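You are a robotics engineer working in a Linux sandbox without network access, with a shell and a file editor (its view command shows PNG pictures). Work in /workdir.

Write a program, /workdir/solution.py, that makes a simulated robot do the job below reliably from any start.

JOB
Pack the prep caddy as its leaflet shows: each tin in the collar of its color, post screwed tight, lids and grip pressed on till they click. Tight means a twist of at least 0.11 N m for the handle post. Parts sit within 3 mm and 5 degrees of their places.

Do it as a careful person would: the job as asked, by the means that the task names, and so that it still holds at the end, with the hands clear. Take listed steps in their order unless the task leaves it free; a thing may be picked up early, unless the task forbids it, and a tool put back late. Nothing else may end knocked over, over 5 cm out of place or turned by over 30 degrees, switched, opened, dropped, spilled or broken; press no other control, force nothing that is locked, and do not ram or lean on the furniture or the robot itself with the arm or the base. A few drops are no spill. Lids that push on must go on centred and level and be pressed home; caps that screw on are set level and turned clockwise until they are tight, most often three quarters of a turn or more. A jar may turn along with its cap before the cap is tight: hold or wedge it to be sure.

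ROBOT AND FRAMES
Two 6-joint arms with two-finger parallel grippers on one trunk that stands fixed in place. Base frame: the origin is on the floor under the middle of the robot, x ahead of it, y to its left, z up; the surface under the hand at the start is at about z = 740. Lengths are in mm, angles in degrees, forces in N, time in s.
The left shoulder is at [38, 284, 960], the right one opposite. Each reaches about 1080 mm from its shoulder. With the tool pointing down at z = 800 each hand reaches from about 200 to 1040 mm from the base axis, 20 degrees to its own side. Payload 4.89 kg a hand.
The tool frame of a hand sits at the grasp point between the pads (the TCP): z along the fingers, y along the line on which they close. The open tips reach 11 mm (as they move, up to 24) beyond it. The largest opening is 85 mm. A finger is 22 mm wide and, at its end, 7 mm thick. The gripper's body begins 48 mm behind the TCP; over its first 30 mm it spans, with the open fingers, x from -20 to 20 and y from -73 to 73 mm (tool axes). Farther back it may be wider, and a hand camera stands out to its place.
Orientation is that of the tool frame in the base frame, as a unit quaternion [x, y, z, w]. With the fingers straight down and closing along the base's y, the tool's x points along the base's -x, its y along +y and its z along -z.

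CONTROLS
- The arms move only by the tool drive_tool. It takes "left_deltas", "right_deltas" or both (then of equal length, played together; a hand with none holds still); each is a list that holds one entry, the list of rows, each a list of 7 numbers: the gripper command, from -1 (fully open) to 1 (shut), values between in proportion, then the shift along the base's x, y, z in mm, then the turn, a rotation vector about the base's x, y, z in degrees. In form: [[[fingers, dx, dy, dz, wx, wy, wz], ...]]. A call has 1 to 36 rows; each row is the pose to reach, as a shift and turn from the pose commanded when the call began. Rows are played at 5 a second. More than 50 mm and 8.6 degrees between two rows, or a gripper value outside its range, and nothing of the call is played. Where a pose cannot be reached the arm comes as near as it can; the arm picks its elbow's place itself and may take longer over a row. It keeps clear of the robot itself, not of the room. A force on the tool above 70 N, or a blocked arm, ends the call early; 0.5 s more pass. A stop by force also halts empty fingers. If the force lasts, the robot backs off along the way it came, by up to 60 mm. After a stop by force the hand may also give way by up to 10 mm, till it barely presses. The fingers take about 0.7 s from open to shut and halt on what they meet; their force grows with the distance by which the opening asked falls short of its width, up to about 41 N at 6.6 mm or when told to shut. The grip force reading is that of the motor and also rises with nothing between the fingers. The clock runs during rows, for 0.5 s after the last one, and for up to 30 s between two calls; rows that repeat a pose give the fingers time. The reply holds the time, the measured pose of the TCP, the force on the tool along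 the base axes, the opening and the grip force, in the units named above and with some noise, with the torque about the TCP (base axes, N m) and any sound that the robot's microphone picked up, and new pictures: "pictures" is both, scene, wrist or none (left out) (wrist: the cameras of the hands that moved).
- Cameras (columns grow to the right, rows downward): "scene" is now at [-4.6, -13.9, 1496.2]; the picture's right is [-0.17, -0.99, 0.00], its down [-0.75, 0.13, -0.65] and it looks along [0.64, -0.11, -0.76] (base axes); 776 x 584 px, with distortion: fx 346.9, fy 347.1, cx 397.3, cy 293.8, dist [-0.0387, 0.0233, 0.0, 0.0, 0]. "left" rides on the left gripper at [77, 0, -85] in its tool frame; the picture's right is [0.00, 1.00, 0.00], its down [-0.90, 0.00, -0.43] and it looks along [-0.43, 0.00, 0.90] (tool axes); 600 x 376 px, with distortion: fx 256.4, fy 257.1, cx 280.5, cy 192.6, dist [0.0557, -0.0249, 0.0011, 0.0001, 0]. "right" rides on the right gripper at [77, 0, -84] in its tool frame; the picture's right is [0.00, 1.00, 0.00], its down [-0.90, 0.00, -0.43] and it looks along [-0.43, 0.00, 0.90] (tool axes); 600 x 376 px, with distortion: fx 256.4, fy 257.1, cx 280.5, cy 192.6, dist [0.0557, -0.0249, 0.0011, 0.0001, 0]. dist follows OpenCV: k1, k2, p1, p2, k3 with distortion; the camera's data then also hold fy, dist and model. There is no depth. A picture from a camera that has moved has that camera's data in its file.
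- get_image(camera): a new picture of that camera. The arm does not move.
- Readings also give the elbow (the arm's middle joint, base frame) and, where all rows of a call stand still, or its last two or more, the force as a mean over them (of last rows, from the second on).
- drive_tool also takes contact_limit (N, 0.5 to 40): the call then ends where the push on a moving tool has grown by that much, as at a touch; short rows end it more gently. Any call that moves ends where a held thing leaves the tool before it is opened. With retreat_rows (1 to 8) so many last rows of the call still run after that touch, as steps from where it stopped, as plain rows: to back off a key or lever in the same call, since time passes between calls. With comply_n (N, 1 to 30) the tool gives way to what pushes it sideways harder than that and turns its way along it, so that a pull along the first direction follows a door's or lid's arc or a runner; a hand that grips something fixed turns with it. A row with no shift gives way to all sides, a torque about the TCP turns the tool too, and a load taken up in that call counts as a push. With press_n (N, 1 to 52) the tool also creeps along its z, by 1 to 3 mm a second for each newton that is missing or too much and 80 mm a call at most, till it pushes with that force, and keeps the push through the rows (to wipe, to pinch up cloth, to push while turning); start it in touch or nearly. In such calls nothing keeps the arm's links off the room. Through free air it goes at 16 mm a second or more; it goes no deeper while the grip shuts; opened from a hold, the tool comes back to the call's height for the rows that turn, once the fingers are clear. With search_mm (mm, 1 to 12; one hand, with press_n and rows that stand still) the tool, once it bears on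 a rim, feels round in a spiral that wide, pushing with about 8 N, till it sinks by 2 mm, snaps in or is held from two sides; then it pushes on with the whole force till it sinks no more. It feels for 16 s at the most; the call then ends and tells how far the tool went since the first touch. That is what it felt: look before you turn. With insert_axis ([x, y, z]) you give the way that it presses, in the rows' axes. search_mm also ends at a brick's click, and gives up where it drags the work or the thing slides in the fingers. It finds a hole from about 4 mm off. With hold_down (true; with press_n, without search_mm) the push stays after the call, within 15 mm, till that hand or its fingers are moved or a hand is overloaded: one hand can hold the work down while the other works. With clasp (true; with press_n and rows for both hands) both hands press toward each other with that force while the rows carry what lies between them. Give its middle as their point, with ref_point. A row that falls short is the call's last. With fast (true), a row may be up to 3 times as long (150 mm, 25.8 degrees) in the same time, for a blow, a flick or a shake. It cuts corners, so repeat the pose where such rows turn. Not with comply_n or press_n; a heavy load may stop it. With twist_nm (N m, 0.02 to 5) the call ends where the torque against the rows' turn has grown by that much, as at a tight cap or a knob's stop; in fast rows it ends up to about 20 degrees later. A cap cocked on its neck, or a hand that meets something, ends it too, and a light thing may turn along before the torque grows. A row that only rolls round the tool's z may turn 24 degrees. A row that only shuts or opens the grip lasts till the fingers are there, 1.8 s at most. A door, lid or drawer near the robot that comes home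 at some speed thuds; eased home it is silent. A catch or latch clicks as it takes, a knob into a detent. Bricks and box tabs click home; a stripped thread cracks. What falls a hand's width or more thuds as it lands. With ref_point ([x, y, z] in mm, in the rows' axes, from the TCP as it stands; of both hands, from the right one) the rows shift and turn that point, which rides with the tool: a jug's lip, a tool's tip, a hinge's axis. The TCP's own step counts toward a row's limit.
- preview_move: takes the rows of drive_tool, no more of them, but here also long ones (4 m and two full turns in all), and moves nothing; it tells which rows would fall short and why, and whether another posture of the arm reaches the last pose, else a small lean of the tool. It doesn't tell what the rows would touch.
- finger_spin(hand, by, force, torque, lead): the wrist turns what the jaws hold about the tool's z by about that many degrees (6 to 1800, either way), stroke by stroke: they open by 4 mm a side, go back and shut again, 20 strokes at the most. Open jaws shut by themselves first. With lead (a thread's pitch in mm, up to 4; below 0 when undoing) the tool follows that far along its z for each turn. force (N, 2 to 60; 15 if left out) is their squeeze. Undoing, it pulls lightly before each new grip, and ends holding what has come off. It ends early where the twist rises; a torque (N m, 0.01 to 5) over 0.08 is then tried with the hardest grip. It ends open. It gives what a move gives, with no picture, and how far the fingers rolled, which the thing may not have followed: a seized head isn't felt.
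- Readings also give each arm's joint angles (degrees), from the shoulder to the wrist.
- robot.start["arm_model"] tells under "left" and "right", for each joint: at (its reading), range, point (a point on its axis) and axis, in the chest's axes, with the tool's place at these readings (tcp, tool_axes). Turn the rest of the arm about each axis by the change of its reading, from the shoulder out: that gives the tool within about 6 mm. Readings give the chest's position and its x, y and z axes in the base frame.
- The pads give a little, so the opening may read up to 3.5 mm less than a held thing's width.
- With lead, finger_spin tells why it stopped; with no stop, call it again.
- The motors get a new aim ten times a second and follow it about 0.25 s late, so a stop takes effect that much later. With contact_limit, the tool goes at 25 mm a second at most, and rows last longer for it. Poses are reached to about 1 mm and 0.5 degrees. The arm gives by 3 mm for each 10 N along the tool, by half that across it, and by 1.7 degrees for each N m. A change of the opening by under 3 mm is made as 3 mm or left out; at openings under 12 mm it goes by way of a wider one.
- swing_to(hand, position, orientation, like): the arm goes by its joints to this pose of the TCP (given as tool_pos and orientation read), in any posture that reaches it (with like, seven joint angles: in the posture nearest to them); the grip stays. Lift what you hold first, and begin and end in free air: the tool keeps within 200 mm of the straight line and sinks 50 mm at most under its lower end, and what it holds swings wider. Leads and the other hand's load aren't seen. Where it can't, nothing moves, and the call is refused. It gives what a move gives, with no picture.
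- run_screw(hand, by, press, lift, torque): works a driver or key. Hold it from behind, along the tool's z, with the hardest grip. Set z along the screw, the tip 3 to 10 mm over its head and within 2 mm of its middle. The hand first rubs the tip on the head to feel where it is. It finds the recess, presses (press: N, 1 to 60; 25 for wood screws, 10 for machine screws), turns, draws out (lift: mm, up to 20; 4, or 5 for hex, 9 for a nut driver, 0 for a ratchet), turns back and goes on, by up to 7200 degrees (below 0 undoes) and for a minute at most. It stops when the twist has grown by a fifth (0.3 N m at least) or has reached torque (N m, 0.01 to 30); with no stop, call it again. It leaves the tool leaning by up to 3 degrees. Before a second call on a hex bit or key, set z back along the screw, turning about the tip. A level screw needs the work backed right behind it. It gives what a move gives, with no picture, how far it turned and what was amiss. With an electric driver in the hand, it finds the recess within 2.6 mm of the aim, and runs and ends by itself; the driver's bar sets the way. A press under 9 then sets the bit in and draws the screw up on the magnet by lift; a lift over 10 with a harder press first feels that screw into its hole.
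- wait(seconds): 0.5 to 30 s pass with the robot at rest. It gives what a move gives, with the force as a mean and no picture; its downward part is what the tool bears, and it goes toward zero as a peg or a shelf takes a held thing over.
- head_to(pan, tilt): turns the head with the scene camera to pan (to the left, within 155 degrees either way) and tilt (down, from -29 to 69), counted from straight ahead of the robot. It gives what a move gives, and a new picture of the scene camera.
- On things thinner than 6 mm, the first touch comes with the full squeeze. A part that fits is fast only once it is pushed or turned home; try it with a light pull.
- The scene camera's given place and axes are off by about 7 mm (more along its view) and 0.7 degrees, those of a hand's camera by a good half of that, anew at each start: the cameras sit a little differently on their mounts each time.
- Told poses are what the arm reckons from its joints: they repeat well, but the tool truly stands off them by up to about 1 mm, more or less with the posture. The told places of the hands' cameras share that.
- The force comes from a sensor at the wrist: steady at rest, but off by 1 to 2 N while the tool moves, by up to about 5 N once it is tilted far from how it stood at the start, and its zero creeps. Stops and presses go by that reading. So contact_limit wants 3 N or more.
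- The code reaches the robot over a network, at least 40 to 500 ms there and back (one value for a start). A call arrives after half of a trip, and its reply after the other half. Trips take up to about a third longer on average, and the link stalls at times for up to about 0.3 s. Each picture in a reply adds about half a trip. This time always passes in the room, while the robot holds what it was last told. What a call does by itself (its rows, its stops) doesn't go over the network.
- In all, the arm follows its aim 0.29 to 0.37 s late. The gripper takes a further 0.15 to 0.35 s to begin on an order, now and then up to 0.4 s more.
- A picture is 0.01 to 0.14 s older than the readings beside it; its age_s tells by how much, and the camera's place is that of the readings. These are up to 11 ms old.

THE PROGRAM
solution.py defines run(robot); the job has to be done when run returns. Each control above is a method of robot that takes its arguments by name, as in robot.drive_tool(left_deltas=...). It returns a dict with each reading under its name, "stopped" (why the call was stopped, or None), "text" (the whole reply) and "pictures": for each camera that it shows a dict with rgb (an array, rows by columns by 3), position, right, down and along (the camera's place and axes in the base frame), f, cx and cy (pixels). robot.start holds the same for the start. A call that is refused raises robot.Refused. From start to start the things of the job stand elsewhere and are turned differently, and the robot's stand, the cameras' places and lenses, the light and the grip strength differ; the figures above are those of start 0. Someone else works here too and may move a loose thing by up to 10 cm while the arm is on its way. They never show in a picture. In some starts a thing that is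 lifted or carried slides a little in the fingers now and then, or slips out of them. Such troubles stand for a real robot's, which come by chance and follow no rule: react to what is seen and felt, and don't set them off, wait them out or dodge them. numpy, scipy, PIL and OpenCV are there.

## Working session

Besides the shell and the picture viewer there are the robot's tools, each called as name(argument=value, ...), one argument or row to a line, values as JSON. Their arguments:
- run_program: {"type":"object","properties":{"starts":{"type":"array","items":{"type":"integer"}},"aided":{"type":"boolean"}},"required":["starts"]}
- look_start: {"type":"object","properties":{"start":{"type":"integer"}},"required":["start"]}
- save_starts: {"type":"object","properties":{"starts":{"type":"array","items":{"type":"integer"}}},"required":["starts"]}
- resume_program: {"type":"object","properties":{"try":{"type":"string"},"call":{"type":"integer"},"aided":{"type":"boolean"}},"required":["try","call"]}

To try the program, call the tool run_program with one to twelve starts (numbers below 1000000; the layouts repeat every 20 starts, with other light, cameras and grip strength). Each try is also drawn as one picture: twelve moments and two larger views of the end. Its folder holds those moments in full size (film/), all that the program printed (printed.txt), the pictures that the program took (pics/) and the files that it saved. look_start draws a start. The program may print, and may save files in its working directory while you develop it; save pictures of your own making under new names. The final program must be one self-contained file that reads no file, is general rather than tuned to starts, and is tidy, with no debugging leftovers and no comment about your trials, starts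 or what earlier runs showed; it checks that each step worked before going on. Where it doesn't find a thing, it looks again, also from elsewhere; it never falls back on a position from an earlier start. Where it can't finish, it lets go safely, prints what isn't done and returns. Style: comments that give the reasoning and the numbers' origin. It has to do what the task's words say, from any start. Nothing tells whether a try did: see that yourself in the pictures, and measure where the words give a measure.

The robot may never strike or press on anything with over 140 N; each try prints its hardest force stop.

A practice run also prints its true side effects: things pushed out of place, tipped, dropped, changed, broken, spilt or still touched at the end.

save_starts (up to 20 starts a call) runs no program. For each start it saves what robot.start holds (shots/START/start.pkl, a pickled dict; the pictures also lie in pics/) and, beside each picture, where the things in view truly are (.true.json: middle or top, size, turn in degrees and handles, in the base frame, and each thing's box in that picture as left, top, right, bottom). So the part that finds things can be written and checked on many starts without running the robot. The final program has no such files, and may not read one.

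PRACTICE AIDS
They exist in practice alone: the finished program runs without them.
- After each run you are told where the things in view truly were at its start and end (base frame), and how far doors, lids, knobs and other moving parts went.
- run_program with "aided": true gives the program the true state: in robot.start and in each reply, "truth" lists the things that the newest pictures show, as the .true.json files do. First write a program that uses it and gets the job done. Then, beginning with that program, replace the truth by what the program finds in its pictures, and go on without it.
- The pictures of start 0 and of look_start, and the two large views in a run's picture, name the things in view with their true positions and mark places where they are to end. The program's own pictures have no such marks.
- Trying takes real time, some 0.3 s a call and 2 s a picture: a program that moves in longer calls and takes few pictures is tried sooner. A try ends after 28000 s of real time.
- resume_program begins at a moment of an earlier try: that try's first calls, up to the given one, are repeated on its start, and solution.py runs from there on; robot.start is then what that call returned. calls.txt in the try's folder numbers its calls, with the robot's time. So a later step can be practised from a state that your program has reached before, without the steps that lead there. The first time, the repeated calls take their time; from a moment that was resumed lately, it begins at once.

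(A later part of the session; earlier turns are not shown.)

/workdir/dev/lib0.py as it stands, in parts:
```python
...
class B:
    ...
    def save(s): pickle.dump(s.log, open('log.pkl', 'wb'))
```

```bash
cd /workdir && cmp solution.py bak/v4_final_solution.py && echo same && wc -l solution.py && python3 -m py_compile solution.py && grep -nE "open\(|pickle|truth|np\.load|imread|imwrite" solution.py | head
```

```text
same
2050 solution.py
```

run_program(
  starts=[3010,3011,3012,3013,3014,3015,3016,3017,3018,3019],
)

```text
start 3010: the program ran to its end; ended at 854 s after 314 calls; force stops 0; side effects: none; picture: runs/030_start3010/film.png
truly, at the start (base frame, mm): tin of diced onion middle [626.0, 335.0, 775.0], turned -3.0 degrees; tin of diced poblano middle [724.0, 273.0, 775.0], turned 93.0 degrees; tin of diced chile middle [709.0, 412.0, 775.0], turned -57.0 degrees; tin of white beans middle [463.0, 219.0, 769.0], turned 10.0 degrees; tin of minced garlic middle [577.0, 246.0, 775.0], turned -73.0 degrees; window lid middle [538.0, -115.0, 758.0], turned -90.0 degrees; window lid middle [542.0, -309.0, 758.0], turned 73.0 degrees; window lid middle [487.0, -188.0, 758.0], turned -81.0 degrees; window lid middle [573.0, -225.0, 758.0], turned 65.0 degrees; window lid middle [749.0, -304.0, 756.0], turned -49.0 degrees; handle post middle [708.0, -105.0, 806.0], turned -90.0 degrees; ball grip middle [694.0, -157.0, 769.0], turned -146.0 degrees; caddy leaflet middle [871.0, 93.0, 873.0], turned -91.0 degrees; prep caddy middle [623.0, 55.0, 767.0], turned -90.0 degrees; bamboo prep board middle [623.0, 55.0, 752.0], turned -90.0 degrees
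truly, at the end (base frame, mm): tin of diced onion middle [557.0, 55.0, 791.0], turned -3.0 degrees; tin of diced poblano middle [603.0, -8.0, 791.0], turned 93.0 degrees; tin of diced chile middle [677.0, 16.0, 791.0], turned -57.0 degrees; tin of white beans middle [677.0, 94.0, 791.0], turned 9.0 degrees; tin of minced garlic middle [603.0, 118.0, 791.0], turned -73.0 degrees; window lid middle [557.0, 55.0, 811.0], turned -90.0 degrees; window lid middle [677.0, 94.0, 811.0], turned 73.0 degrees; window lid middle [603.0, -8.0, 811.0], turned -80.0 degrees; window lid middle [677.0, 16.0, 811.0], turned 65.0 degrees; window lid middle [603.0, 118.0, 811.0], turned -49.0 degrees; handle post middle [623.0, 55.0, 823.0], turned -84.0 degrees; ball grip middle [623.0, 55.0, 884.0], turned -146.0 degrees
The caddy is packed.

start 3011: the program ran to its end; ended at 904 s after 368 calls; force stops 0; side effects: none; picture: runs/030_start3011/film.png
truly, at the start (base frame, mm): tin of diced onion middle [577.0, 284.0, 775.0], turned 125.0 degrees; tin of diced poblano middle [650.0, 119.0, 775.0], turned 50.0 degrees; tin of diced chile middle [531.0, 207.0, 775.0], turned -102.0 degrees; tin of white beans middle [436.0, 286.0, 763.0], turned -86.0 degrees; tin of minced garlic middle [553.0, 125.0, 775.0], turned -90.0 degrees; window lid middle [492.0, -210.0, 758.0], turned -171.0 degrees; window lid middle [623.0, -295.0, 758.0], turned 118.0 degrees; window lid middle [539.0, -399.0, 758.0], turned -15.0 degrees; window lid middle [656.0, -408.0, 758.0], turned 78.0 degrees; window lid middle [744.0, -353.0, 758.0], turned -7.0 degrees; handle post middle [708.0, -205.0, 806.0], turned -90.0 degrees; ball grip middle [713.0, -270.0, 769.0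], turned -90.0 degrees; prep caddy middle [623.0, -45.0, 767.0], turned -90.0 degrees; bamboo prep board middle [623.0, -45.0, 752.0], turned -90.0 degrees; caddy leaflet middle [878.0, -54.0, 873.0], turned -92.0 degrees
truly, at the end (base frame, mm): tin of diced onion middle [558.0, -44.0, 791.0], turned 124.0 degrees; tin of diced poblano middle [604.0, -107.0, 791.0], turned 49.0 degrees; tin of diced chile middle [677.0, -83.0, 791.0], turned -102.0 degrees; tin of white beans middle [677.0, -5.0, 791.0], turned -50.0 degrees; tin of minced garlic middle [604.0, 19.0, 791.0], turned -84.0 degrees; window lid middle [558.0, -44.0, 811.0], turned -171.0 degrees; window lid middle [604.0, -107.0, 811.0], turned 118.0 degrees; window lid middle [677.0, -5.0, 811.0], turned -15.0 degrees; window lid middle [604.0, 19.0, 811.0], turned 78.0 degrees; window lid middle [677.0, -83.0, 811.0], turned -7.0 degrees; handle post middle [624.0, -44.0, 823.0], turned -83.0 degrees; ball grip middle [624.0, -44.0, 884.0], turned -90.0 degrees
Setback: there is no room for the hand.
Setback: the white tin is no longer where it was.
The caddy is packed.

start 3012: the program ran to its end; ended at 906 s after 320 calls; force stops 0; side effects: none; picture: runs/030_start3012/film.png
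truly, at the start (base frame, mm): tin of diced onion middle [881.0, 266.0, 769.0], turned 47.0 degrees; tin of diced poblano middle [814.0, 188.0, 775.0], turned -178.0 degrees; tin of diced chile middle [723.0, 245.0, 775.0], turned -90.0 degrees; tin of white beans middle [828.0, 425.0, 763.0], turned -180.0 degrees; tin of minced garlic middle [700.0, 165.0, 775.0], turned -45.0 degrees; window lid middle [638.0, -165.0, 758.0], turned -90.0 degrees; window lid middle [580.0, -240.0, 757.0], turned -23.0 degrees; window lid middle [843.0, -263.0, 758.0], turned 58.0 degrees; window lid middle [686.0, -339.0, 758.0], turned -13.0 degrees; window lid middle [838.0, -343.0, 758.0], turned 2.0 degrees; handle post middle [808.0, -155.0, 806.0], turned -90.0 degrees; ball grip middle [717.0, -152.0, 769.0], turned 61.0 degrees; prep caddy middle [723.0, 5.0, 767.0], turned -90.0 degrees; bamboo prep board middle [723.0, 5.0, 752.0], turned -90.0 degrees; caddy leaflet middle [968.0, 5.0, 873.0], turned -90.0 degrees
truly, at the end (base frame, mm): tin of diced onion middle [657.0, 6.0, 791.0], turned 74.0 degrees; tin of diced poblano middle [703.0, -57.0, 791.0], turned -178.0 degrees; tin of diced chile middle [777.0, -33.0, 791.0], turned -90.0 degrees; tin of white beans middle [777.0, 44.0, 791.0], turned 56.0 degrees; tin of minced garlic middle [703.0, 69.0, 791.0], turned -45.0 degrees; window lid middle [703.0, -57.0, 811.0], turned -90.0 degrees; window lid middle [777.0, -33.0, 811.0], turned -22.0 degrees; window lid middle [777.0, 44.0, 811.0], turned 58.0 degrees; window lid middle [657.0, 6.0, 811.0], turned -15.0 degrees; window lid middle [703.0, 69.0, 811.0], turned 1.0 degrees; handle post middle [723.0, 5.0, 823.0], turned -82.0 degrees; ball grip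 middle [723.0, 5.0, 884.0], turned 61.0 degrees
The caddy is packed.

start 3013: the program ran to its end; ended at 732 s after 304 calls; force stops 0; side effects: none; picture: runs/030_start3013/film.png
truly, at the start (base frame, mm): tin of diced onion middle [581.0, 373.0, 775.0], turned 92.0 degrees; tin of diced poblano middle [711.0, 181.0, 775.0], turned 156.0 degrees; tin of diced chile middle [652.0, 265.0, 775.0], turned -114.0 degrees; tin of white beans middle [736.0, 334.0, 775.0], turned -62.0 degrees; tin of minced garlic middle [575.0, 164.0, 775.0], turned -157.0 degrees; window lid middle [513.0, -153.0, 758.0], turned -4.0 degrees; window lid middle [519.0, -242.0, 758.0], turned -81.0 degrees; window lid middle [629.0, -326.0, 758.0], turned -121.0 degrees; window lid middle [505.0, -335.0, 758.0], turned 178.0 degrees; window lid middle [752.0, -328.0, 758.0], turned -49.0 degrees; handle post middle [708.0, -155.0, 806.0], turned -90.0 degrees; ball grip middle [632.0, -155.0, 769.0], turned 104.0 degrees; prep caddy middle [623.0, 5.0, 767.0], turned -90.0 degrees; bamboo prep board middle [623.0, 5.0, 752.0], turned -90.0 degrees
truly, at the end (base frame, mm): tin of diced onion middle [557.0, 5.0, 791.0], turned 93.0 degrees; tin of diced poblano middle [604.0, -58.0, 791.0], turned 156.0 degrees; tin of diced chile middle [677.0, -34.0, 791.0], turned -114.0 degrees; tin of white beans middle [677.0, 44.0, 791.0], turned -62.0 degrees; tin of minced garlic middle [603.0, 68.0, 791.0], turned -156.0 degrees; window lid middle [677.0, 44.0, 811.0], turned -4.0 degrees; window lid middle [603.0, 68.0, 811.0], turned -81.0 degrees; window lid middle [557.0, 5.0, 811.0], turned -121.0 degrees; window lid middle [677.0, -34.0, 811.0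], turned 178.0 degrees; window lid middle [604.0, -58.0, 811.0], turned -49.0 degrees; handle post middle [623.0, 5.0, 823.0], turned -89.0 degrees; ball grip middle [623.0, 5.0, 884.0], turned 104.0 degrees
The caddy is packed.

start 3014: the program ran to its end; ended at 815 s after 330 calls; force stops 0; side effects: none; picture: runs/030_start3014/film.png
truly, at the start (base frame, mm): tin of diced onion middle [738.0, 269.0, 775.0], turned -98.0 degrees; tin of diced poblano middle [840.0, 173.0, 775.0], turned -65.0 degrees; tin of diced chile middle [615.0, 325.0, 770.0], turned 132.0 degrees; tin of white beans middle [849.0, 281.0, 775.0], turned -93.0 degrees; tin of minced garlic middle [703.0, 125.0, 775.0], turned -90.0 degrees; window lid middle [688.0, -215.0, 758.0], turned -90.0 degrees; window lid middle [665.0, -295.0, 758.0], turned -160.0 degrees; window lid middle [662.0, -386.0, 758.0], turned -140.0 degrees; window lid middle [755.0, -428.0, 754.0], turned -21.0 degrees; window lid middle [909.0, -406.0, 754.0], turned -125.0 degrees; handle post middle [858.0, -205.0, 806.0], turned -90.0 degrees; ball grip middle [783.0, -243.0, 769.0], turned 4.0 degrees; prep caddy middle [773.0, -45.0, 767.0], turned -90.0 degrees
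truly, at the end (base frame, mm): tin of diced onion middle [707.0, -44.0, 791.0], turned -97.0 degrees; tin of diced poblano middle [753.0, -107.0, 791.0], turned -65.0 degrees; tin of diced chile middle [828.0, -83.0, 791.0], turned 134.0 degrees; tin of white beans middle [827.0, -6.0, 791.0], turned -94.0 degrees; tin of minced garlic middle [753.0, 18.0, 791.0], turned -90.0 degrees; window lid middle [753.0, -107.0, 811.0], turned -90.0 degrees; window lid middle [828.0, -83.0, 811.0], turned -160.0 degrees; window lid middle [707.0, -44.0, 811.0], turned -140.0 degrees; window lid middle [827.0, -6.0, 811.0], turned -68.0 degrees; window lid middle [753.0, 18.0, 811.0], turned -126.0 degrees; handle post middle [773.0, -45.0, 823.0], turned -84.0 degrees; ball grip middle [773.0, -45.0, 884.0], turned 5.0 degrees
Setback: the purple tin is no longer where it was.
The caddy is packed.

start 3015: the program ran to its end; ended at 752 s after 312 calls; force stops 0; side effects: none; picture: runs/030_start3015/film.png
truly, at the start (base frame, mm): tin of diced onion middle [592.0, 355.0, 775.0], turned -131.0 degrees; tin of diced poblano middle [814.0, 190.0, 775.0], turned -40.0 degrees; tin of diced chile middle [679.0, 315.0, 775.0], turned 158.0 degrees; tin of white beans middle [823.0, 328.0, 775.0], turned 75.0 degrees; tin of minced garlic middle [714.0, 228.0, 775.0], turned -3.0 degrees; window lid middle [580.0, -156.0, 757.0], turned -93.0 degrees; window lid middle [622.0, -237.0, 758.0], turned 104.0 degrees; window lid middle [627.0, -332.0, 758.0], turned -177.0 degrees; window lid middle [715.0, -288.0, 758.0], turned 10.0 degrees; window lid middle [796.0, -359.0, 758.0], turned 85.0 degrees; handle post middle [808.0, -155.0,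 806.0], turned -90.0 degrees; ball grip middle [748.0, -173.0, 769.0], turned 3.0 degrees; prep caddy middle [723.0, 5.0, 767.0], turned -90.0 degrees; bamboo prep board middle [723.0, 5.0, 752.0], turned -90.0 degrees; caddy leaflet middle [976.0, -77.0, 873.0], turned -91.0 degrees
truly, at the end (base frame, mm): tin of diced onion middle [657.0, 6.0, 791.0], turned -132.0 degrees; tin of diced poblano middle [703.0, -57.0, 791.0], turned -22.0 degrees; tin of diced chile middle [776.0, -33.0, 791.0], turned 157.0 degrees; tin of white beans middle [777.0, 44.0, 791.0], turned 76.0 degrees; tin of minced garlic middle [704.0, 68.0, 791.0], turned -3.0 degrees; window lid middle [704.0, 68.0, 811.0], turned -94.0 degrees; window lid middle [777.0, 44.0, 811.0], turned 103.0 degrees; window lid middle [703.0, -57.0, 811.0], turned 179.0 degrees; window lid middle [657.0, 6.0, 811.0], turned 10.0 degrees; window lid middle [776.0, -33.0, 811.0], turned 83.0 degrees; handle post middle [723.0, 6.0, 823.0], turned -83.0 degrees; ball grip middle [723.0, 6.0, 884.0], turned 3.0 degrees
The caddy is packed.

start 3016: the program ran to its end; ended at 792 s after 313 calls; force stops 0; side effects: none; picture: runs/030_start3016/film.png
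truly, at the start (base frame, mm): tin of diced onion middle [890.0, 397.0, 775.0], turned -53.0 degrees; tin of diced poblano middle [838.0, 278.0, 775.0], turned -62.0 degrees; tin of diced chile middle [613.0, 366.0, 769.0], turned -28.0 degrees; tin of white beans middle [784.0, 405.0, 775.0], turned -67.0 degrees; tin of minced garlic middle [703.0, 225.0, 775.0], turned -90.0 degrees; window lid middle [656.0, -152.0, 758.0], turned -90.0 degrees; window lid middle [688.0, -269.0, 758.0], turned -37.0 degrees; window lid middle [761.0, -179.0, 758.0], turned -172.0 degrees; window lid middle [867.0, -187.0, 758.0], turned 31.0 degrees; window lid middle [921.0, -297.0, 754.0], turned 60.0 degrees; handle post middle [858.0, -105.0, 806.0], turned -90.0 degrees; ball grip middle [807.0, -98.0, 769.0], turned 31.0 degrees; prep caddy middle [773.0, 55.0, 767.0], turned -90.0 degrees; bamboo prep board middle [773.0, 55.0, 752.0], turned -90.0 degrees
truly, at the end (base frame, mm): tin of diced onion middle [708.0, 56.0, 791.0], turned -53.0 degrees; tin of diced poblano middle [753.0, -8.0, 791.0], turned -63.0 degrees; tin of diced chile middle [827.0, 17.0, 791.0], turned -27.0 degrees; tin of white beans middle [828.0, 95.0, 791.0], turned -67.0 degrees; tin of minced garlic middle [753.0, 119.0, 791.0], turned -90.0 degrees; window lid middle [753.0, -8.0, 811.0], turned -90.0 degrees; window lid middle [828.0, 95.0, 811.0], turned -37.0 degrees; window lid middle [708.0, 56.0, 811.0], turned -172.0 degrees; window lid middle [827.0, 17.0, 811.0], turned 30.0 degrees; window lid middle [753.0, 119.0, 811.0], turned 60.0 degrees; handle post middle [773.0, 55.0, 823.0], turned -84.0 degrees; ball grip middle [773.0, 55.0, 884.0], turned 31.0 degrees
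The caddy is packed.

start 3017: the program ran to its end; ended at 860 s after 325 calls; force stops 0; side effects: none; picture: runs/030_start3017/film.png
truly, at the start (base frame, mm): tin of diced onion middle [594.0, 320.0, 775.0], turned 127.0 degrees; tin of diced poblano middle [748.0, 225.0, 775.0], turned -90.0 degrees; tin of diced chile middle [761.0, 383.0, 775.0], turned -24.0 degrees; tin of white beans middle [653.0, 474.0, 764.0], turned -176.0 degrees; tin of minced garlic middle [619.0, 221.0, 775.0], turned 50.0 degrees; window lid middle [537.0, -274.0, 758.0], turned 11.0 degrees; window lid middle [546.0, -145.0, 758.0], turned 31.0 degrees; window lid middle [673.0, -180.0, 758.0], turned -90.0 degrees; window lid middle [618.0, -294.0, 758.0], turned 104.0 degrees; window lid middle [807.0, -279.0, 758.0], turned 46.0 degrees; handle post middle [758.0, -105.0, 806.0], turned -90.0 degrees; ball grip middle [769.0, -161.0, 769.0], turned 163.0 degrees; prep caddy middle [673.0, 55.0, 767.0], turned -90.0 degrees; bamboo prep board middle [673.0, 55.0, 752.0], turned -90.0 degrees
truly, at the end (base frame, mm): tin of diced onion middle [608.0, 56.0, 791.0], turned 127.0 degrees; tin of diced poblano middle [654.0, -7.0, 791.0], turned -90.0 degrees; tin of diced chile middle [727.0, 16.0, 791.0], turned -24.0 degrees; tin of white beans middle [727.0, 94.0, 791.0], turned 87.0 degrees; tin of minced garlic middle [653.0, 118.0, 791.0], turned 50.0 degrees; window lid middle [653.0, 118.0, 811.0], turned 10.0 degrees; window lid middle [654.0, -7.0, 811.0], turned 29.0 degrees; window lid middle [608.0, 56.0, 811.0], turned -90.0 degrees; window lid middle [727.0, 94.0, 811.0], turned 104.0 degrees; window lid middle [727.0, 16.0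, 811.0], turned 46.0 degrees; handle post middle [673.0, 55.0, 823.0], turned -83.0 degrees; ball grip middle [673.0, 55.0, 884.0], turned 164.0 degrees
Setback: the purple tin is no longer where it was.
The caddy is packed.

start 3018: the program ran to its end; ended at 770 s after 308 calls; force stops 0; side effects: none; picture: runs/030_start3018/film.png
truly, at the start (base frame, mm): tin of diced onion middle [641.0, 292.0, 775.0], turned -48.0 degrees; tin of diced poblano middle [864.0, 167.0, 775.0], turned -94.0 degrees; tin of diced chile middle [773.0, 195.0, 775.0], turned -90.0 degrees; tin of white beans middle [931.0, 294.0, 770.0], turned -31.0 degrees; tin of minced garlic middle [703.0, 125.0, 775.0], turned -90.0 degrees; window lid middle [671.0, -250.0, 758.0], turned 29.0 degrees; window lid middle [671.0, -353.0, 758.0], turned -5.0 degrees; window lid middle [773.0, -280.0, 758.0], turned -90.0 degrees; window lid middle [768.0, -370.0, 758.0], turned -90.0 degrees; window lid middle [882.0, -360.0, 758.0], turned -109.0 degrees; handle post middle [858.0, -205.0, 806.0], turned -90.0 degrees; ball grip middle [863.0, -270.0, 769.0], turned -90.0 degrees; prep caddy middle [773.0, -45.0, 767.0], turned -90.0 degrees; bamboo prep board middle [773.0, -45.0, 752.0], turned -90.0 degrees
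truly, at the end (base frame, mm): tin of diced onion middle [708.0, -45.0, 791.0], turned -48.0 degrees; tin of diced poblano middle [753.0, -108.0, 791.0], turned -94.0 degrees; tin of diced chile middle [827.0, -84.0, 791.0], turned -90.0 degrees; tin of white beans middle [827.0, -7.0, 791.0], turned -29.0 degrees; tin of minced garlic middle [754.0, 18.0, 791.0], turned -90.0 degrees; window lid middle [708.0, -45.0, 811.0], turned 28.0 degrees; window lid middle [753.0, -108.0, 811.0], turned -5.0 degrees; window lid middle [827.0, -7.0, 811.0], turned -90.0 degrees; window lid middle [754.0, 18.0, 811.0], turned -90.0 degrees; window lid middle [827.0, -84.0, 811.0], turned -109.0 degrees; handle post middle [773.0, -45.0, 823.0], turned -83.0 degrees; ball grip middle [773.0, -45.0, 884.0], turned -90.0 degrees
The caddy is packed.

start 3019: the program ran to its end; ended at 719 s after 308 calls; force stops 0; side effects: none; picture: runs/030_start3019/film.png
truly, at the start (base frame, mm): tin of diced onion middle [627.0, 242.0, 775.0], turned 58.0 degrees; tin of diced poblano middle [798.0, 125.0, 775.0], turned -90.0 degrees; tin of diced chile middle [674.0, 321.0, 775.0], turned -164.0 degrees; tin of white beans middle [752.0, 242.0, 775.0], turned -40.0 degrees; tin of minced garlic middle [653.0, 125.0, 775.0], turned -90.0 degrees; window lid middle [568.0, -161.0, 754.0], turned 175.0 degrees; window lid middle [622.0, -372.0, 758.0], turned 84.0 degrees; window lid middle [827.0, -281.0, 758.0], turned -93.0 degrees; window lid middle [704.0, -395.0, 758.0], turned -41.0 degrees; window lid middle [633.0, -249.0, 758.0], turned 111.0 degrees; handle post middle [808.0, -205.0, 806.0], turned -90.0 degrees; ball grip middle [749.0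, -201.0, 769.0], turned -37.0 degrees; prep caddy middle [723.0, -45.0, 767.0], turned -90.0 degrees; bamboo prep board middle [723.0, -45.0, 752.0], turned -90.0 degrees
truly, at the end (base frame, mm): tin of diced onion middle [657.0, -45.0, 791.0], turned 59.0 degrees; tin of diced poblano middle [703.0, -107.0, 791.0], turned -90.0 degrees; tin of diced chile middle [777.0, -83.0, 791.0], turned -164.0 degrees; tin of white beans middle [777.0, -6.0, 791.0], turned -40.0 degrees; tin of minced garlic middle [703.0, 18.0, 791.0], turned -90.0 degrees; window lid middle [777.0, -83.0, 811.0], turned 176.0 degrees; window lid middle [777.0, -6.0, 811.0], turned 84.0 degrees; window lid middle [703.0, -107.0, 811.0], turned -94.0 degrees; window lid middle [703.0, 18.0, 811.0], turned -41.0 degrees; window lid middle [657.0, -45.0, 811.0], turned 111.0 degrees; handle post middle [723.0, -45.0, 823.0], turned -84.0 degrees; ball grip middle [723.0, -45.0, 884.0], turned -37.0 degrees
The caddy is packed.
```

```bash
cd /workdir && ls runs/030_start3011 && head -c 1500 runs/030_start3011/calls.txt && echo && for d in runs/029_start30* runs/030_start30*; do echo "== $d: $(tr '\n' '|' < $d/printed.txt)"; done
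```

```text
calls.txt
film
film.png
pics
printed.txt
solution.py
1 2.9 s drive_tool
2 5.3 s drive_tool
3 6.6 s head_to
4 11.4 s drive_tool
5 11.6 s get_image
6 16.1 s drive_tool
7 16.3 s get_image
8 23.9 s drive_tool
9 24.1 s get_image
10 28.6 s drive_tool
11 28.8 s get_image
12 32.4 s drive_tool
13 32.6 s get_image
14 36.7 s drive_tool
15 36.9 s get_image
16 40.8 s drive_tool
17 41.0 s get_image
18 43.5 s drive_tool
19 43.8 s get_image
20 46.3 s drive_tool
21 46.5 s get_image
22 49.3 s drive_tool
23 49.5 s get_image
24 52.0 s drive_tool
25 52.2 s get_image
26 54.8 s drive_tool
27 55.0 s get_image
28 59.1 s drive_tool
29 63.7 s drive_tool
30 63.9 s get_image
31 68.5 s drive_tool
32 68.7 s get_image
33 75.8 s drive_tool
34 77.0 s drive_tool
35 77.2 s get_image
36 81.8 s drive_tool
37 82.0 s get_image
38 85.5 s drive_tool
39 85.7 s get_image
40 89.9 s drive_tool
41 90.1 s get_image
42 94.0 s drive_tool
43 94.2 s get_image
44 96.7 s drive_tool
45 96.9 s get_image
46 99.5 s drive_tool
47 99.7 s get_image
48 102.4 s drive_tool
49 102.6 s get_image
50 105.2 s drive_tool
51 105.3 s get_image
52 107.9 s drive_tool
53 108.1 s get_image
54 141.0 s drive_tool
55 141.2 s get_image
56 143.7 s drive_tool
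57 145.7 s drive_tool
58 145.9 s get_image
59 147.4 s drive_tool
60 151.0 s drive_tool
61 153.1 s drive_tool
62 154.9 s drive_tool
63 160.8 s drive_tool
64 161.0 s get_image
65 162.8 s drive_tool
66 165.8 s drive_tool
67 167.1 s drive_tool
68 168.9 s drive_tool
69 169.1 s get_image
70 172.3 s drive_tool
71 172.5 s get_image
72 175.0 s drive_tool
73 177.
== runs/029_start3000: Setback: the yellow tin is no longer where it was.|The caddy is packed.|
== runs/029_start3001: The caddy is packed.|
== runs/029_start3002: Setback: the lid is no longer where it was.|The caddy is packed.|
== runs/029_start3003: Setback: the lid is no longer where it was.|The caddy is packed.|
== runs/029_start3004: The caddy is packed.|
== runs/029_start3005: The caddy is packed.|
== runs/029_start3006: Setback: the red tin is no longer where it was.|The caddy is packed.|
== runs/029_start3007: The caddy is packed.|
== runs/029_start3008: The caddy is packed.|
== runs/029_start3009: Setback: there is no room for the hand.|The caddy is packed.|
== runs/030_start3010: The caddy is packed.|
== runs/030_start3011: Setback: there is no room for the hand.|Setback: the white tin is no longer where it was.|The caddy is packed.|
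== runs/030_start3012: The caddy is packed.|
== runs/030_start3013: The caddy is packed.|
== runs/030_start3014: Setback: the purple tin is no longer where it was.|The caddy is packed.|
== runs/030_start3015: The caddy is packed.|
== runs/030_start3016: The caddy is packed.|
== runs/030_start3017: Setback: the purple tin is no longer where it was.|The caddy is packed.|
== runs/030_start3018: The caddy is packed.|
== runs/030_start3019: The caddy is packed.|
```

View /workdir/runs/030_start3011/film.png

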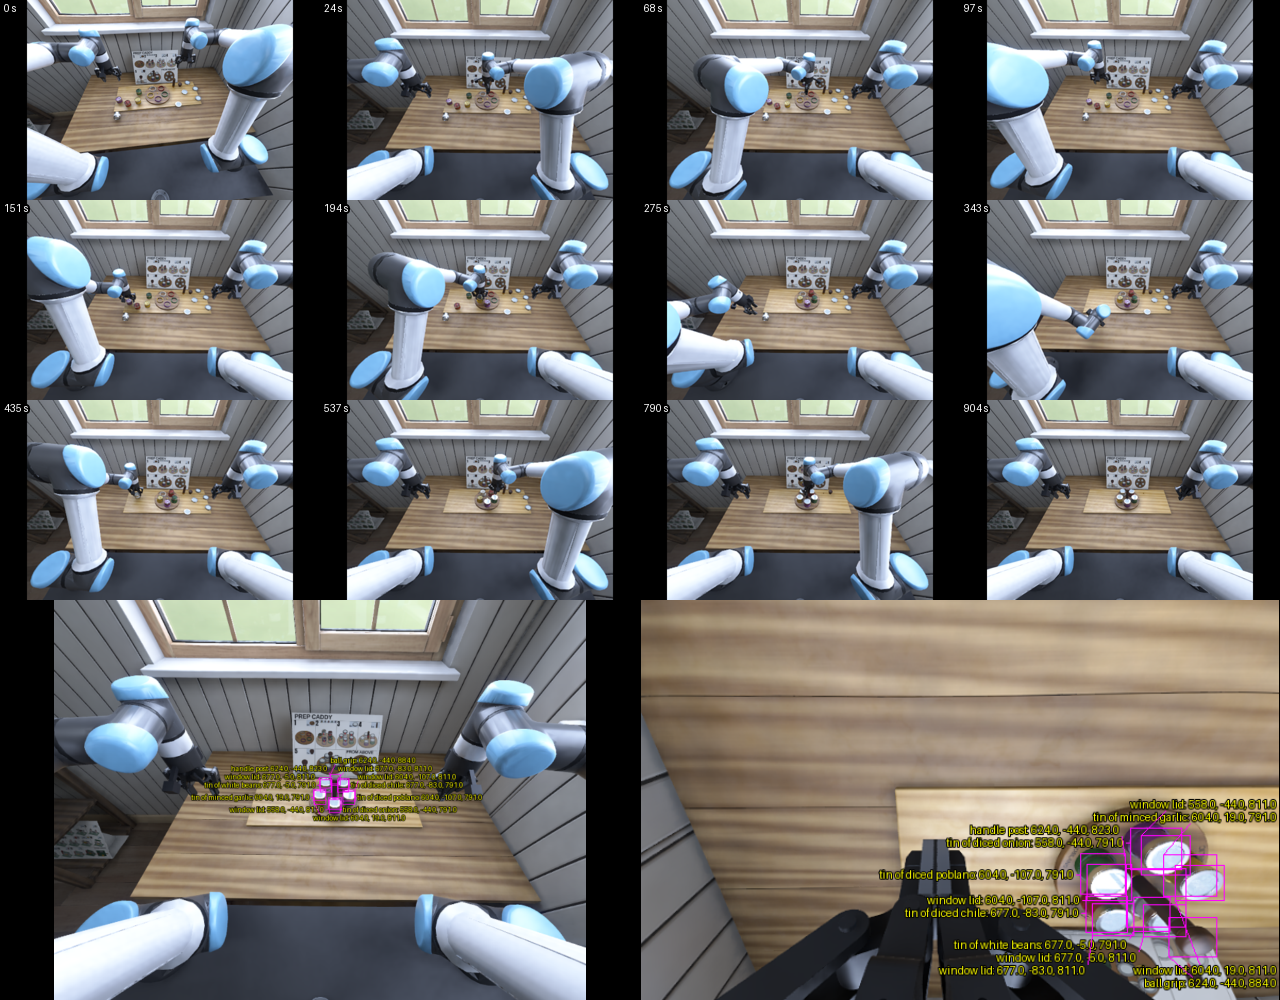

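```bash
cd /workdir && awk '$2>255 && $2<450' runs/030_start3011/calls.txt | tr '\n' ';' && echo && ls runs/030_start3011/pics | grep png | tr '\n' ' ' && echo && ls runs/030_start3011/film && cat $(ls runs/030_start3011/pics/*.json | sed -n 60p) && grep -n "no room for the hand\|no longer where" solution.py
```

```text
113 255.7 s drive_tool;114 258.7 s drive_tool;115 260.1 s drive_tool;116 261.8 s drive_tool;117 262.0 s get_image;118 267.1 s drive_tool;119 267.3 s get_image;120 275.0 s drive_tool;121 275.2 s get_image;122 280.0 s drive_tool;123 280.2 s get_image;124 290.9 s drive_tool;125 293.0 s drive_tool;126 293.2 s get_image;127 294.6 s drive_tool;128 299.0 s drive_tool;129 301.2 s drive_tool;130 303.0 s drive_tool;131 306.6 s drive_tool;132 306.8 s get_image;133 308.6 s drive_tool;134 310.6 s drive_tool;135 312.2 s drive_tool;136 314.0 s drive_tool;137 317.2 s drive_tool;138 317.4 s get_image;139 325.2 s drive_tool;140 325.4 s get_image;141 330.1 s drive_tool;142 330.3 s get_image;143 336.6 s drive_tool;144 341.2 s drive_tool;145 341.4 s get_image;146 342.9 s drive_tool;147 347.7 s drive_tool;148 349.9 s drive_tool;149 351.6 s drive_tool;150 359.0 s drive_tool;151 359.2 s get_image;152 363.2 s drive_tool;153 366.0 s drive_tool;154 367.6 s drive_tool;155 369.4 s drive_tool;156 373.8 s drive_tool;157 374.0 s get_image;158 380.8 s drive_tool;159 380.9 s get_image;160 385.1 s drive_tool;161 385.3 s get_image;162 392.1 s drive_tool;163 392.3 s get_image;164 394.7 s drive_tool;165 396.7 s drive_tool;166 396.9 s get_image;167 398.5 s drive_tool;168 400.3 s drive_tool;169 404.5 s drive_tool;170 404.7 s get_image;171 411.5 s drive_tool;172 411.7 s get_image;173 415.8 s drive_tool;174 416.0 s get_image;175 422.8 s drive_tool;176 423.0 s get_image;177 425.4 s drive_tool;178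 427.4 s drive_tool;179 427.6 s get_image;180 429.0 s drive_tool;181 432.6 s drive_tool;182 434.8 s drive_tool;183 436.6 s drive_tool;184 441.2 s drive_tool;185 441.4 s get_image;186 443.2 s drive_tool;187 446.2 s drive_tool;188 447.6 s drive_tool;189 449.4 s drive_tool;190 449.6 s get_image;
000_left.png 000_right.png 000_scene.png 004_scene.png 006_right.png 009_right.png 012_right.png 014_right.png 017_right.png 019_right.png 022_right.png 024_right.png 027_right.png 029_right.png 032_right.png 034_right.png 038_left.png 041_left.png 045_left.png 048_left.png 050_left.png 053_left.png 055_left.png 058_left.png 060_left.png 063_left.png 065_left.png 068_left.png 071_left.png 074_left.png 082_left.png 087_left.png 090_left.png 093_left.png 100_left.png 106_left.png 108_left.png 112_left.png 119_left.png 124_left.png 127_left.png 130_left.png 137_left.png 143_left.png 145_left.png 148_left.png 150_left.png 154_left.png 161_left.png 167_left.png 170_left.png 172_left.png 175_left.png 182_left.png 189_left.png 191_left.png 194_left.png 196_left.png 199_left.png 203_left.png 206_left.png 208_left.png 210_left.png 213_left.png 220_left.png 225_left.png 229_right.png 232_right.png 238_right.png 251_right.png 254_right.png 257_right.png 264_right.png 277_right.png 280_right.png 283_right.png 289_right.png 302_right.png 305_right.png 308_right.png 315_right.png 327_right.png 331_right.png 334_right.png 340_right.png 359_right.png 362_right.png 365_right.png 372_right.png 386_right.png 388_right.png 390_right.png 392_right.png 395_right.png 401_right.png 414_right.png 
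00_0s.png
01_24s.png
02_68s.png
03_97s.png
04_151s.png
05_194s.png
06_275s.png
07_343s.png
08_435s.png
09_537s.png
10_790s.png
11_904s.png
{"position": [638.9, 52.0, 994.1], "right": [-0.937, 0.3494, 0.002], "down": [0.2781, 0.7423, 0.6096], "along": [0.2114, 0.5718, -0.7927], "f": 256.4, "cx": 280.5, "cy": 192.6, "fy": 257.1, "dist": [0.0557, -0.0249, 0.0011, 0.0001, 0], "model": "radial", "age_s": 0.044}1478:        raise Setback("there is no room for the hand")
1739:            raise Setback(f"the {part} is no longer where it was")
```

```bash
cd /workdir && python3 - <<'E'
from PIL import Image, ImageDraw
n=[143,145,148,150,154,161,167,170,172,175,182,189,191,194,196,199,203,206,208,210]
W,H=400,251
im=Image.new('RGB',(W*4,H*5))
for i,k in enumerate(n):
    a=Image.open(f'runs/030_start3011/pics/{k:03d}_left.png').convert('RGB').resize((W,H))
    ImageDraw.Draw(a).text((4,4),str(k),fill=(255,0,0))
    im.paste(a,((i%4)*W,(i//4)*H))
im.save('/tmp/m3011.png')
E
sed -n 1440,1500p solution.py; sed -n 1700,1860p solution.py
```

```text
        if plan:
            return after, plan
    return scene, None


def plan_push(scene, arm, part):
    """A pose for the shut fingers beside a hemmed-in part, and the push that frees it most."""
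    points = part_balls(part)[:, :3]
    yaws = np.arange(0.0, 360.0, 30.0)
    if 45 < part.tilt < 135:
        # Pushed from the side, a lying part would roll away.
        yaws = np.degrees(np.arctan2(part.axis[1], part.axis[0])) + np.array([0, 180])
    pushes = []
    # The tips stand out by 13 mm from the tool's axis, the knuckles by 32.
    for yaw, about, lead in product(yaws, range(0, 360, 45), (16, 36)):
        way, axes = heading(yaw), downward(yaw + about)
        shifts = np.linspace(0, lead + 35, 6)[:, None] * way
        behind = ((points - part.centre) @ way).min() - lead
        # A low push doesn't tip the part over.
        start = at_height(part.centre + behind * way,
                          max(part.floor + 4, part.centre[2] - 8) + tip_reach(0))
        room = scene.room(arm, start + shifts, np.array([axes] * len(shifts)), hand_balls(0), part)
        track = points + 3 * UP + np.linspace(9, 45, 5)[:, None, None] * way
        # The board's edge is in the way too, if the part lies beside it.
        free = (scene.from_things(track, part).min(1)
                + 10 * np.minimum(scene.above_floor(track).min(1), 0))
        if min(*room, *scene.room(arm, start[None], axes[None], hand_balls(0))) > 1:
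            pushes.append((free[-1] + 3 * min(free.min(), 0), start, axes, shifts[-1]))
    if not pushes:
        raise Setback(f"the fingers can't get at the {part}")
    return max(pushes, key=lambda push: push[0])[1:]


def handiest(scene, arm, positions, tools, gaps):
    """The least awkward of some poses; the hand isn't turned for a small gain."""
    change = np.linalg.norm(turn_vector(tools @ arm.axes.T), axis=1)
    cost = pose_costs(scene, arm, positions, tools, gaps) + 0.2 * np.minimum(change, 15)
    if not np.isfinite(cost.min()):
        raise Setback("there is no room for the hand")
    return positions[cost.argmin()], tools[cost.argmin()]


def placing_pose(scene, arm, goal):
    """The tool's pose that puts the load, as it now lies in the fingers, into the goal's."""
    return handiest(scene, arm, *leaving_poses(arm.load, arm.position, arm.axes, goal),
                    (arm.gap, arm.gap + LET_GO))


def pressing_pose(scene, arm, point):
    """A pose with the lowest edge of the shut fingertips at a point."""
    tools = np.array([downward(*pair) for pair in product(range(-90, 91, 15), (0, 10, 20))])
    edge = -11 * np.sign(np.round(tools[:, 2, :1], 3)) * tools[:, :, 0]
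    return handiest(scene, arm, point - edge - tip_reach(0) * tools[:, :, 2], tools, (0,))


def viewing_pose(scene, arm, target, distance, yaw, pitch):
    """A free pose that points the fingers at the target, as near as may be to the one asked."""
    changes = np.array(list(product((0, 40, 90), (0, -20, 20, -45, 45), (0, -10, 10, 20, 35))))
    tools = np.array([downward(yaw + y, pitch + p) for _, y, p in changes])
    positions = target - (distance + changes[:, :1]) * tools[:, :, 2]
    room = scene.room(arm, positions, tools, hand_balls(FULL_GAP))
        self.review(views)
        self.gather(views, spot, (200, 200))

    def look_into(self, seat):
        """Pictures of a seat from right above it."""
        top = seat.foot + seat.kind.height * UP
        return self.watch(self.busy, top, [(50, 0, 0)]) or self.watch(
            self.arm_for(top), top, [(50, 0, 0)])

    def recover(self):
        """Look for what is missing: where it was, in its seat, where the head sees it, all over."""
        spots = self.lost[::-1]
        for i, spot in enumerate(spots):
            if self.missing() and all(level_distance(spot, s) > 40 for s in spots[:i]):
                self.look_round(spot)
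        for step in self.next_steps():
            seat = self.scene.caddy.seat(*step)
            # The pale beans in an open tin pass for a lid's window by up to 0.35.
            least = 0.41 if seat.kind is LID else THERE
            if ((seat.kind, seat.colour) in self.missing() and not self.occupant(seat)
                    and seated(self.look_into(seat), seat, self.scene.things()) > least):
                self.scene.loose.append(seat)
        if self.missing():
            self.park(self.busy)
            spots = candidate_spots([self.glance()], self.missing(), self.scene.table.centre,
                                    TABLE_HALF, self.scene)
            for _, _, spot in spots[:4]:
                if self.missing():
                    self.look_round(spot)
        if self.missing():
            views = [view for arm in self.arms for view in self.survey(arm)]
            self.review(views)
            self.gather(views, self.scene.table.centre, TABLE_HALF)
        self.lost, self.keen = [], bool(self.missing())

    def update(self, part, seen):
        """Replace a loose part by the way it has just been seen."""
        if seen.quality < THERE:
            self.lose(part)
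            raise Setback(f"the {part} is no longer where it was")
        self.scene = self.scene.after(part, seen)
        return seen

    def inspect(self, part):
        """A part's pose from above, and from the sides too if it may not be standing flat."""
        # From above, the grip looks much the same however it lies.
        unsure = part.tilt > 1 or part.kind is GRIP
        views = self.watch(self.arm_for(part.centre), part.centre,
                           CLOSE_STANDS if unsure else CLOSE_STANDS[-1:])
        self.review(views[-1:], part)
        seen = settle(views, part, self.scene.things(part))
        if unsure:
            anew = locate(views, part.kind, part.colour, part.centre, [part.floor],
                          self.scene.after(part, None), anyhow=True)
            seen = best_of([seen, anew or seen])
        return self.update(part, seen), views

    def follow_caddy(self, view, others=()):
        """Bring the caddy's place up to date; it is loose, and each part may nudge it."""
        caddy = fit([view], self.scene.caddy, leeway((1, 1, 0.01), (0.001, 0.001, 0.5)), others)
        if caddy.quality > FOUND:
            self.scene.caddy = caddy
            return
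        caddy = find_moved_caddy(self.watch(self.busy, caddy.centre, WIDE_STANDS) or [view], caddy)
        if caddy.quality > FOUND:
            self.scene.caddy = caddy
        raise Setback("the caddy isn't seen where it was")


# ---------------------------------------------------------------- the job

# How far above its seat a part can first touch (collar, tin's rim, stud, peg),
# and how far above it the part rests until it is pressed or screwed home.
LEAD_IN = {TIN: 12.0, SHUT_TIN: 12.0, LID: 9.0, POST: 14.0, GRIP: 11.0}
RESTS = {TIN: 0.0, SHUT_TIN: 0.0, LID: 1.2, POST: 4.2, GRIP: 1.3}
PUSHES = (25, 40, 52)    # push fits take up to 45 N; 52 is the most that the tool gives
TIGHT = 0.18             # N m: the job's 0.11, with room for the sensor's error
THREAD_PITCH = 1.25      # that of an 8 mm stud
# Turns of work for one part. It takes two if all goes well, two more to turn it
# over, two for each setback, and three for each tin that has to make way for it.
PATIENCE = 40


class Packer(Bench):
    """Takes the parts one by one and fits them."""

    def __init__(self, robot):
        super().__init__(robot)
        self.patience = PATIENCE

    def choose(self):
        """The next step and a part for it.

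        What has fallen on the caddy goes first, as it is in the way; then the
        easy ones, which makes room for the others.
        """
        caddy = self.scene.caddy
        pairs = [(step, part) for step, part in product(self.open_steps(), self.scene.loose)
                 if (part.kind, part.colour) == (step[0], colour_of(*step))
                 and (step in self.next_steps() or caddy.lies_under(part))]
        if not pairs:
            # Three searches of the whole table are enough.
            self.patience -= PATIENCE // 3
            self.lost.append(caddy.centre)
            raise Setback(f"a {self.next_steps()[0][0].name} is nowhere to be seen")

        def effort(pair):
            part = pair[1]
            free = self.scene.from_things(part.centre, part) - part.kind.radius
            way = level_distance(part.centre, caddy.centre)
            return not caddy.lies_under(part), part.tilt + 2 * max(40 - free, 0) + 0.02 * way
        return min(pairs, key=effort)

    def push_clear(self, part):
        """Slide a part that the fingers can't get round into the open."""
        arm = self.busy
        position, axes, shift = plan_push(self.scene, arm, part)
        arm.open_to(0)
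        self.travel(arm, position + 55 * UP, axes)
        self.lose(part)
        arm.feel(position)
        arm.feel(arm.aim[0] + shift)
        arm.back_off(55)

    def pick(self, plan, part, views):
        """Take a part, after a last look with the tips just clear of it."""
        arm = plan.arm
        reach = (part_balls(part)[:, :3] - plan.position) @ plan.axes[:, 2]
        back = tip_reach(plan.gap) - reach.min() + 12
        arm.open_to(plan.gap)
        self.travel(arm, plan.position - back * plan.axes[:, 2], plan.axes)
        view = arm.look()
        self.review([view], part)
        others = self.scene.things(part)
        seen = settle([*views, view], part, others)
        # Only the newest picture tells whether it is still there.
        seen.quality = agreement([view], seen, others)
        self.update(part, seen)
        shift = seen.centre - plan.part.centre
        if self.lost or np.linalg.norm(shift) > 4:
            raise Setback("something has been moved")
        position, axes = plan.position + shift, plan.axes
        arm.move((position - (back - 6) * axes[:, 2], axes))
        self.scene.snags.append((position, axes))
        if arm.feel(position) and np.linalg.norm(arm.position - position) > 2.5:
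            self.lose(seen)
            raise Setback(f"the fingers met something beside the {part}")
        self.scene.loose.remove(seen)
        arm.grip(seen.posed(seen.centre, plan.part.axis))
        self.scene.snags.pop()
        # Straight up frees a part from a pin or a collar, but not from a wall.
        at_wall = self.scene.from_walls(part_balls(seen)[:, :3]).min() < 20
        arm.move((arm.aim[0] + (-60 * axes[:, 2] if at_wall else 30 * UP), arm.aim[1]), step=12.0)

    def hover(self, arm, goal, height):
        """Hold the load over a goal, a function of the scene, till the pictures agree."""
        position, axes = placing_pose(self.scene, arm, goal())
        for _ in range(4):
            self.travel(arm, position + height * UP, axes)
            view = arm.look()
            arm.load = held_pose(view, arm.load)
```

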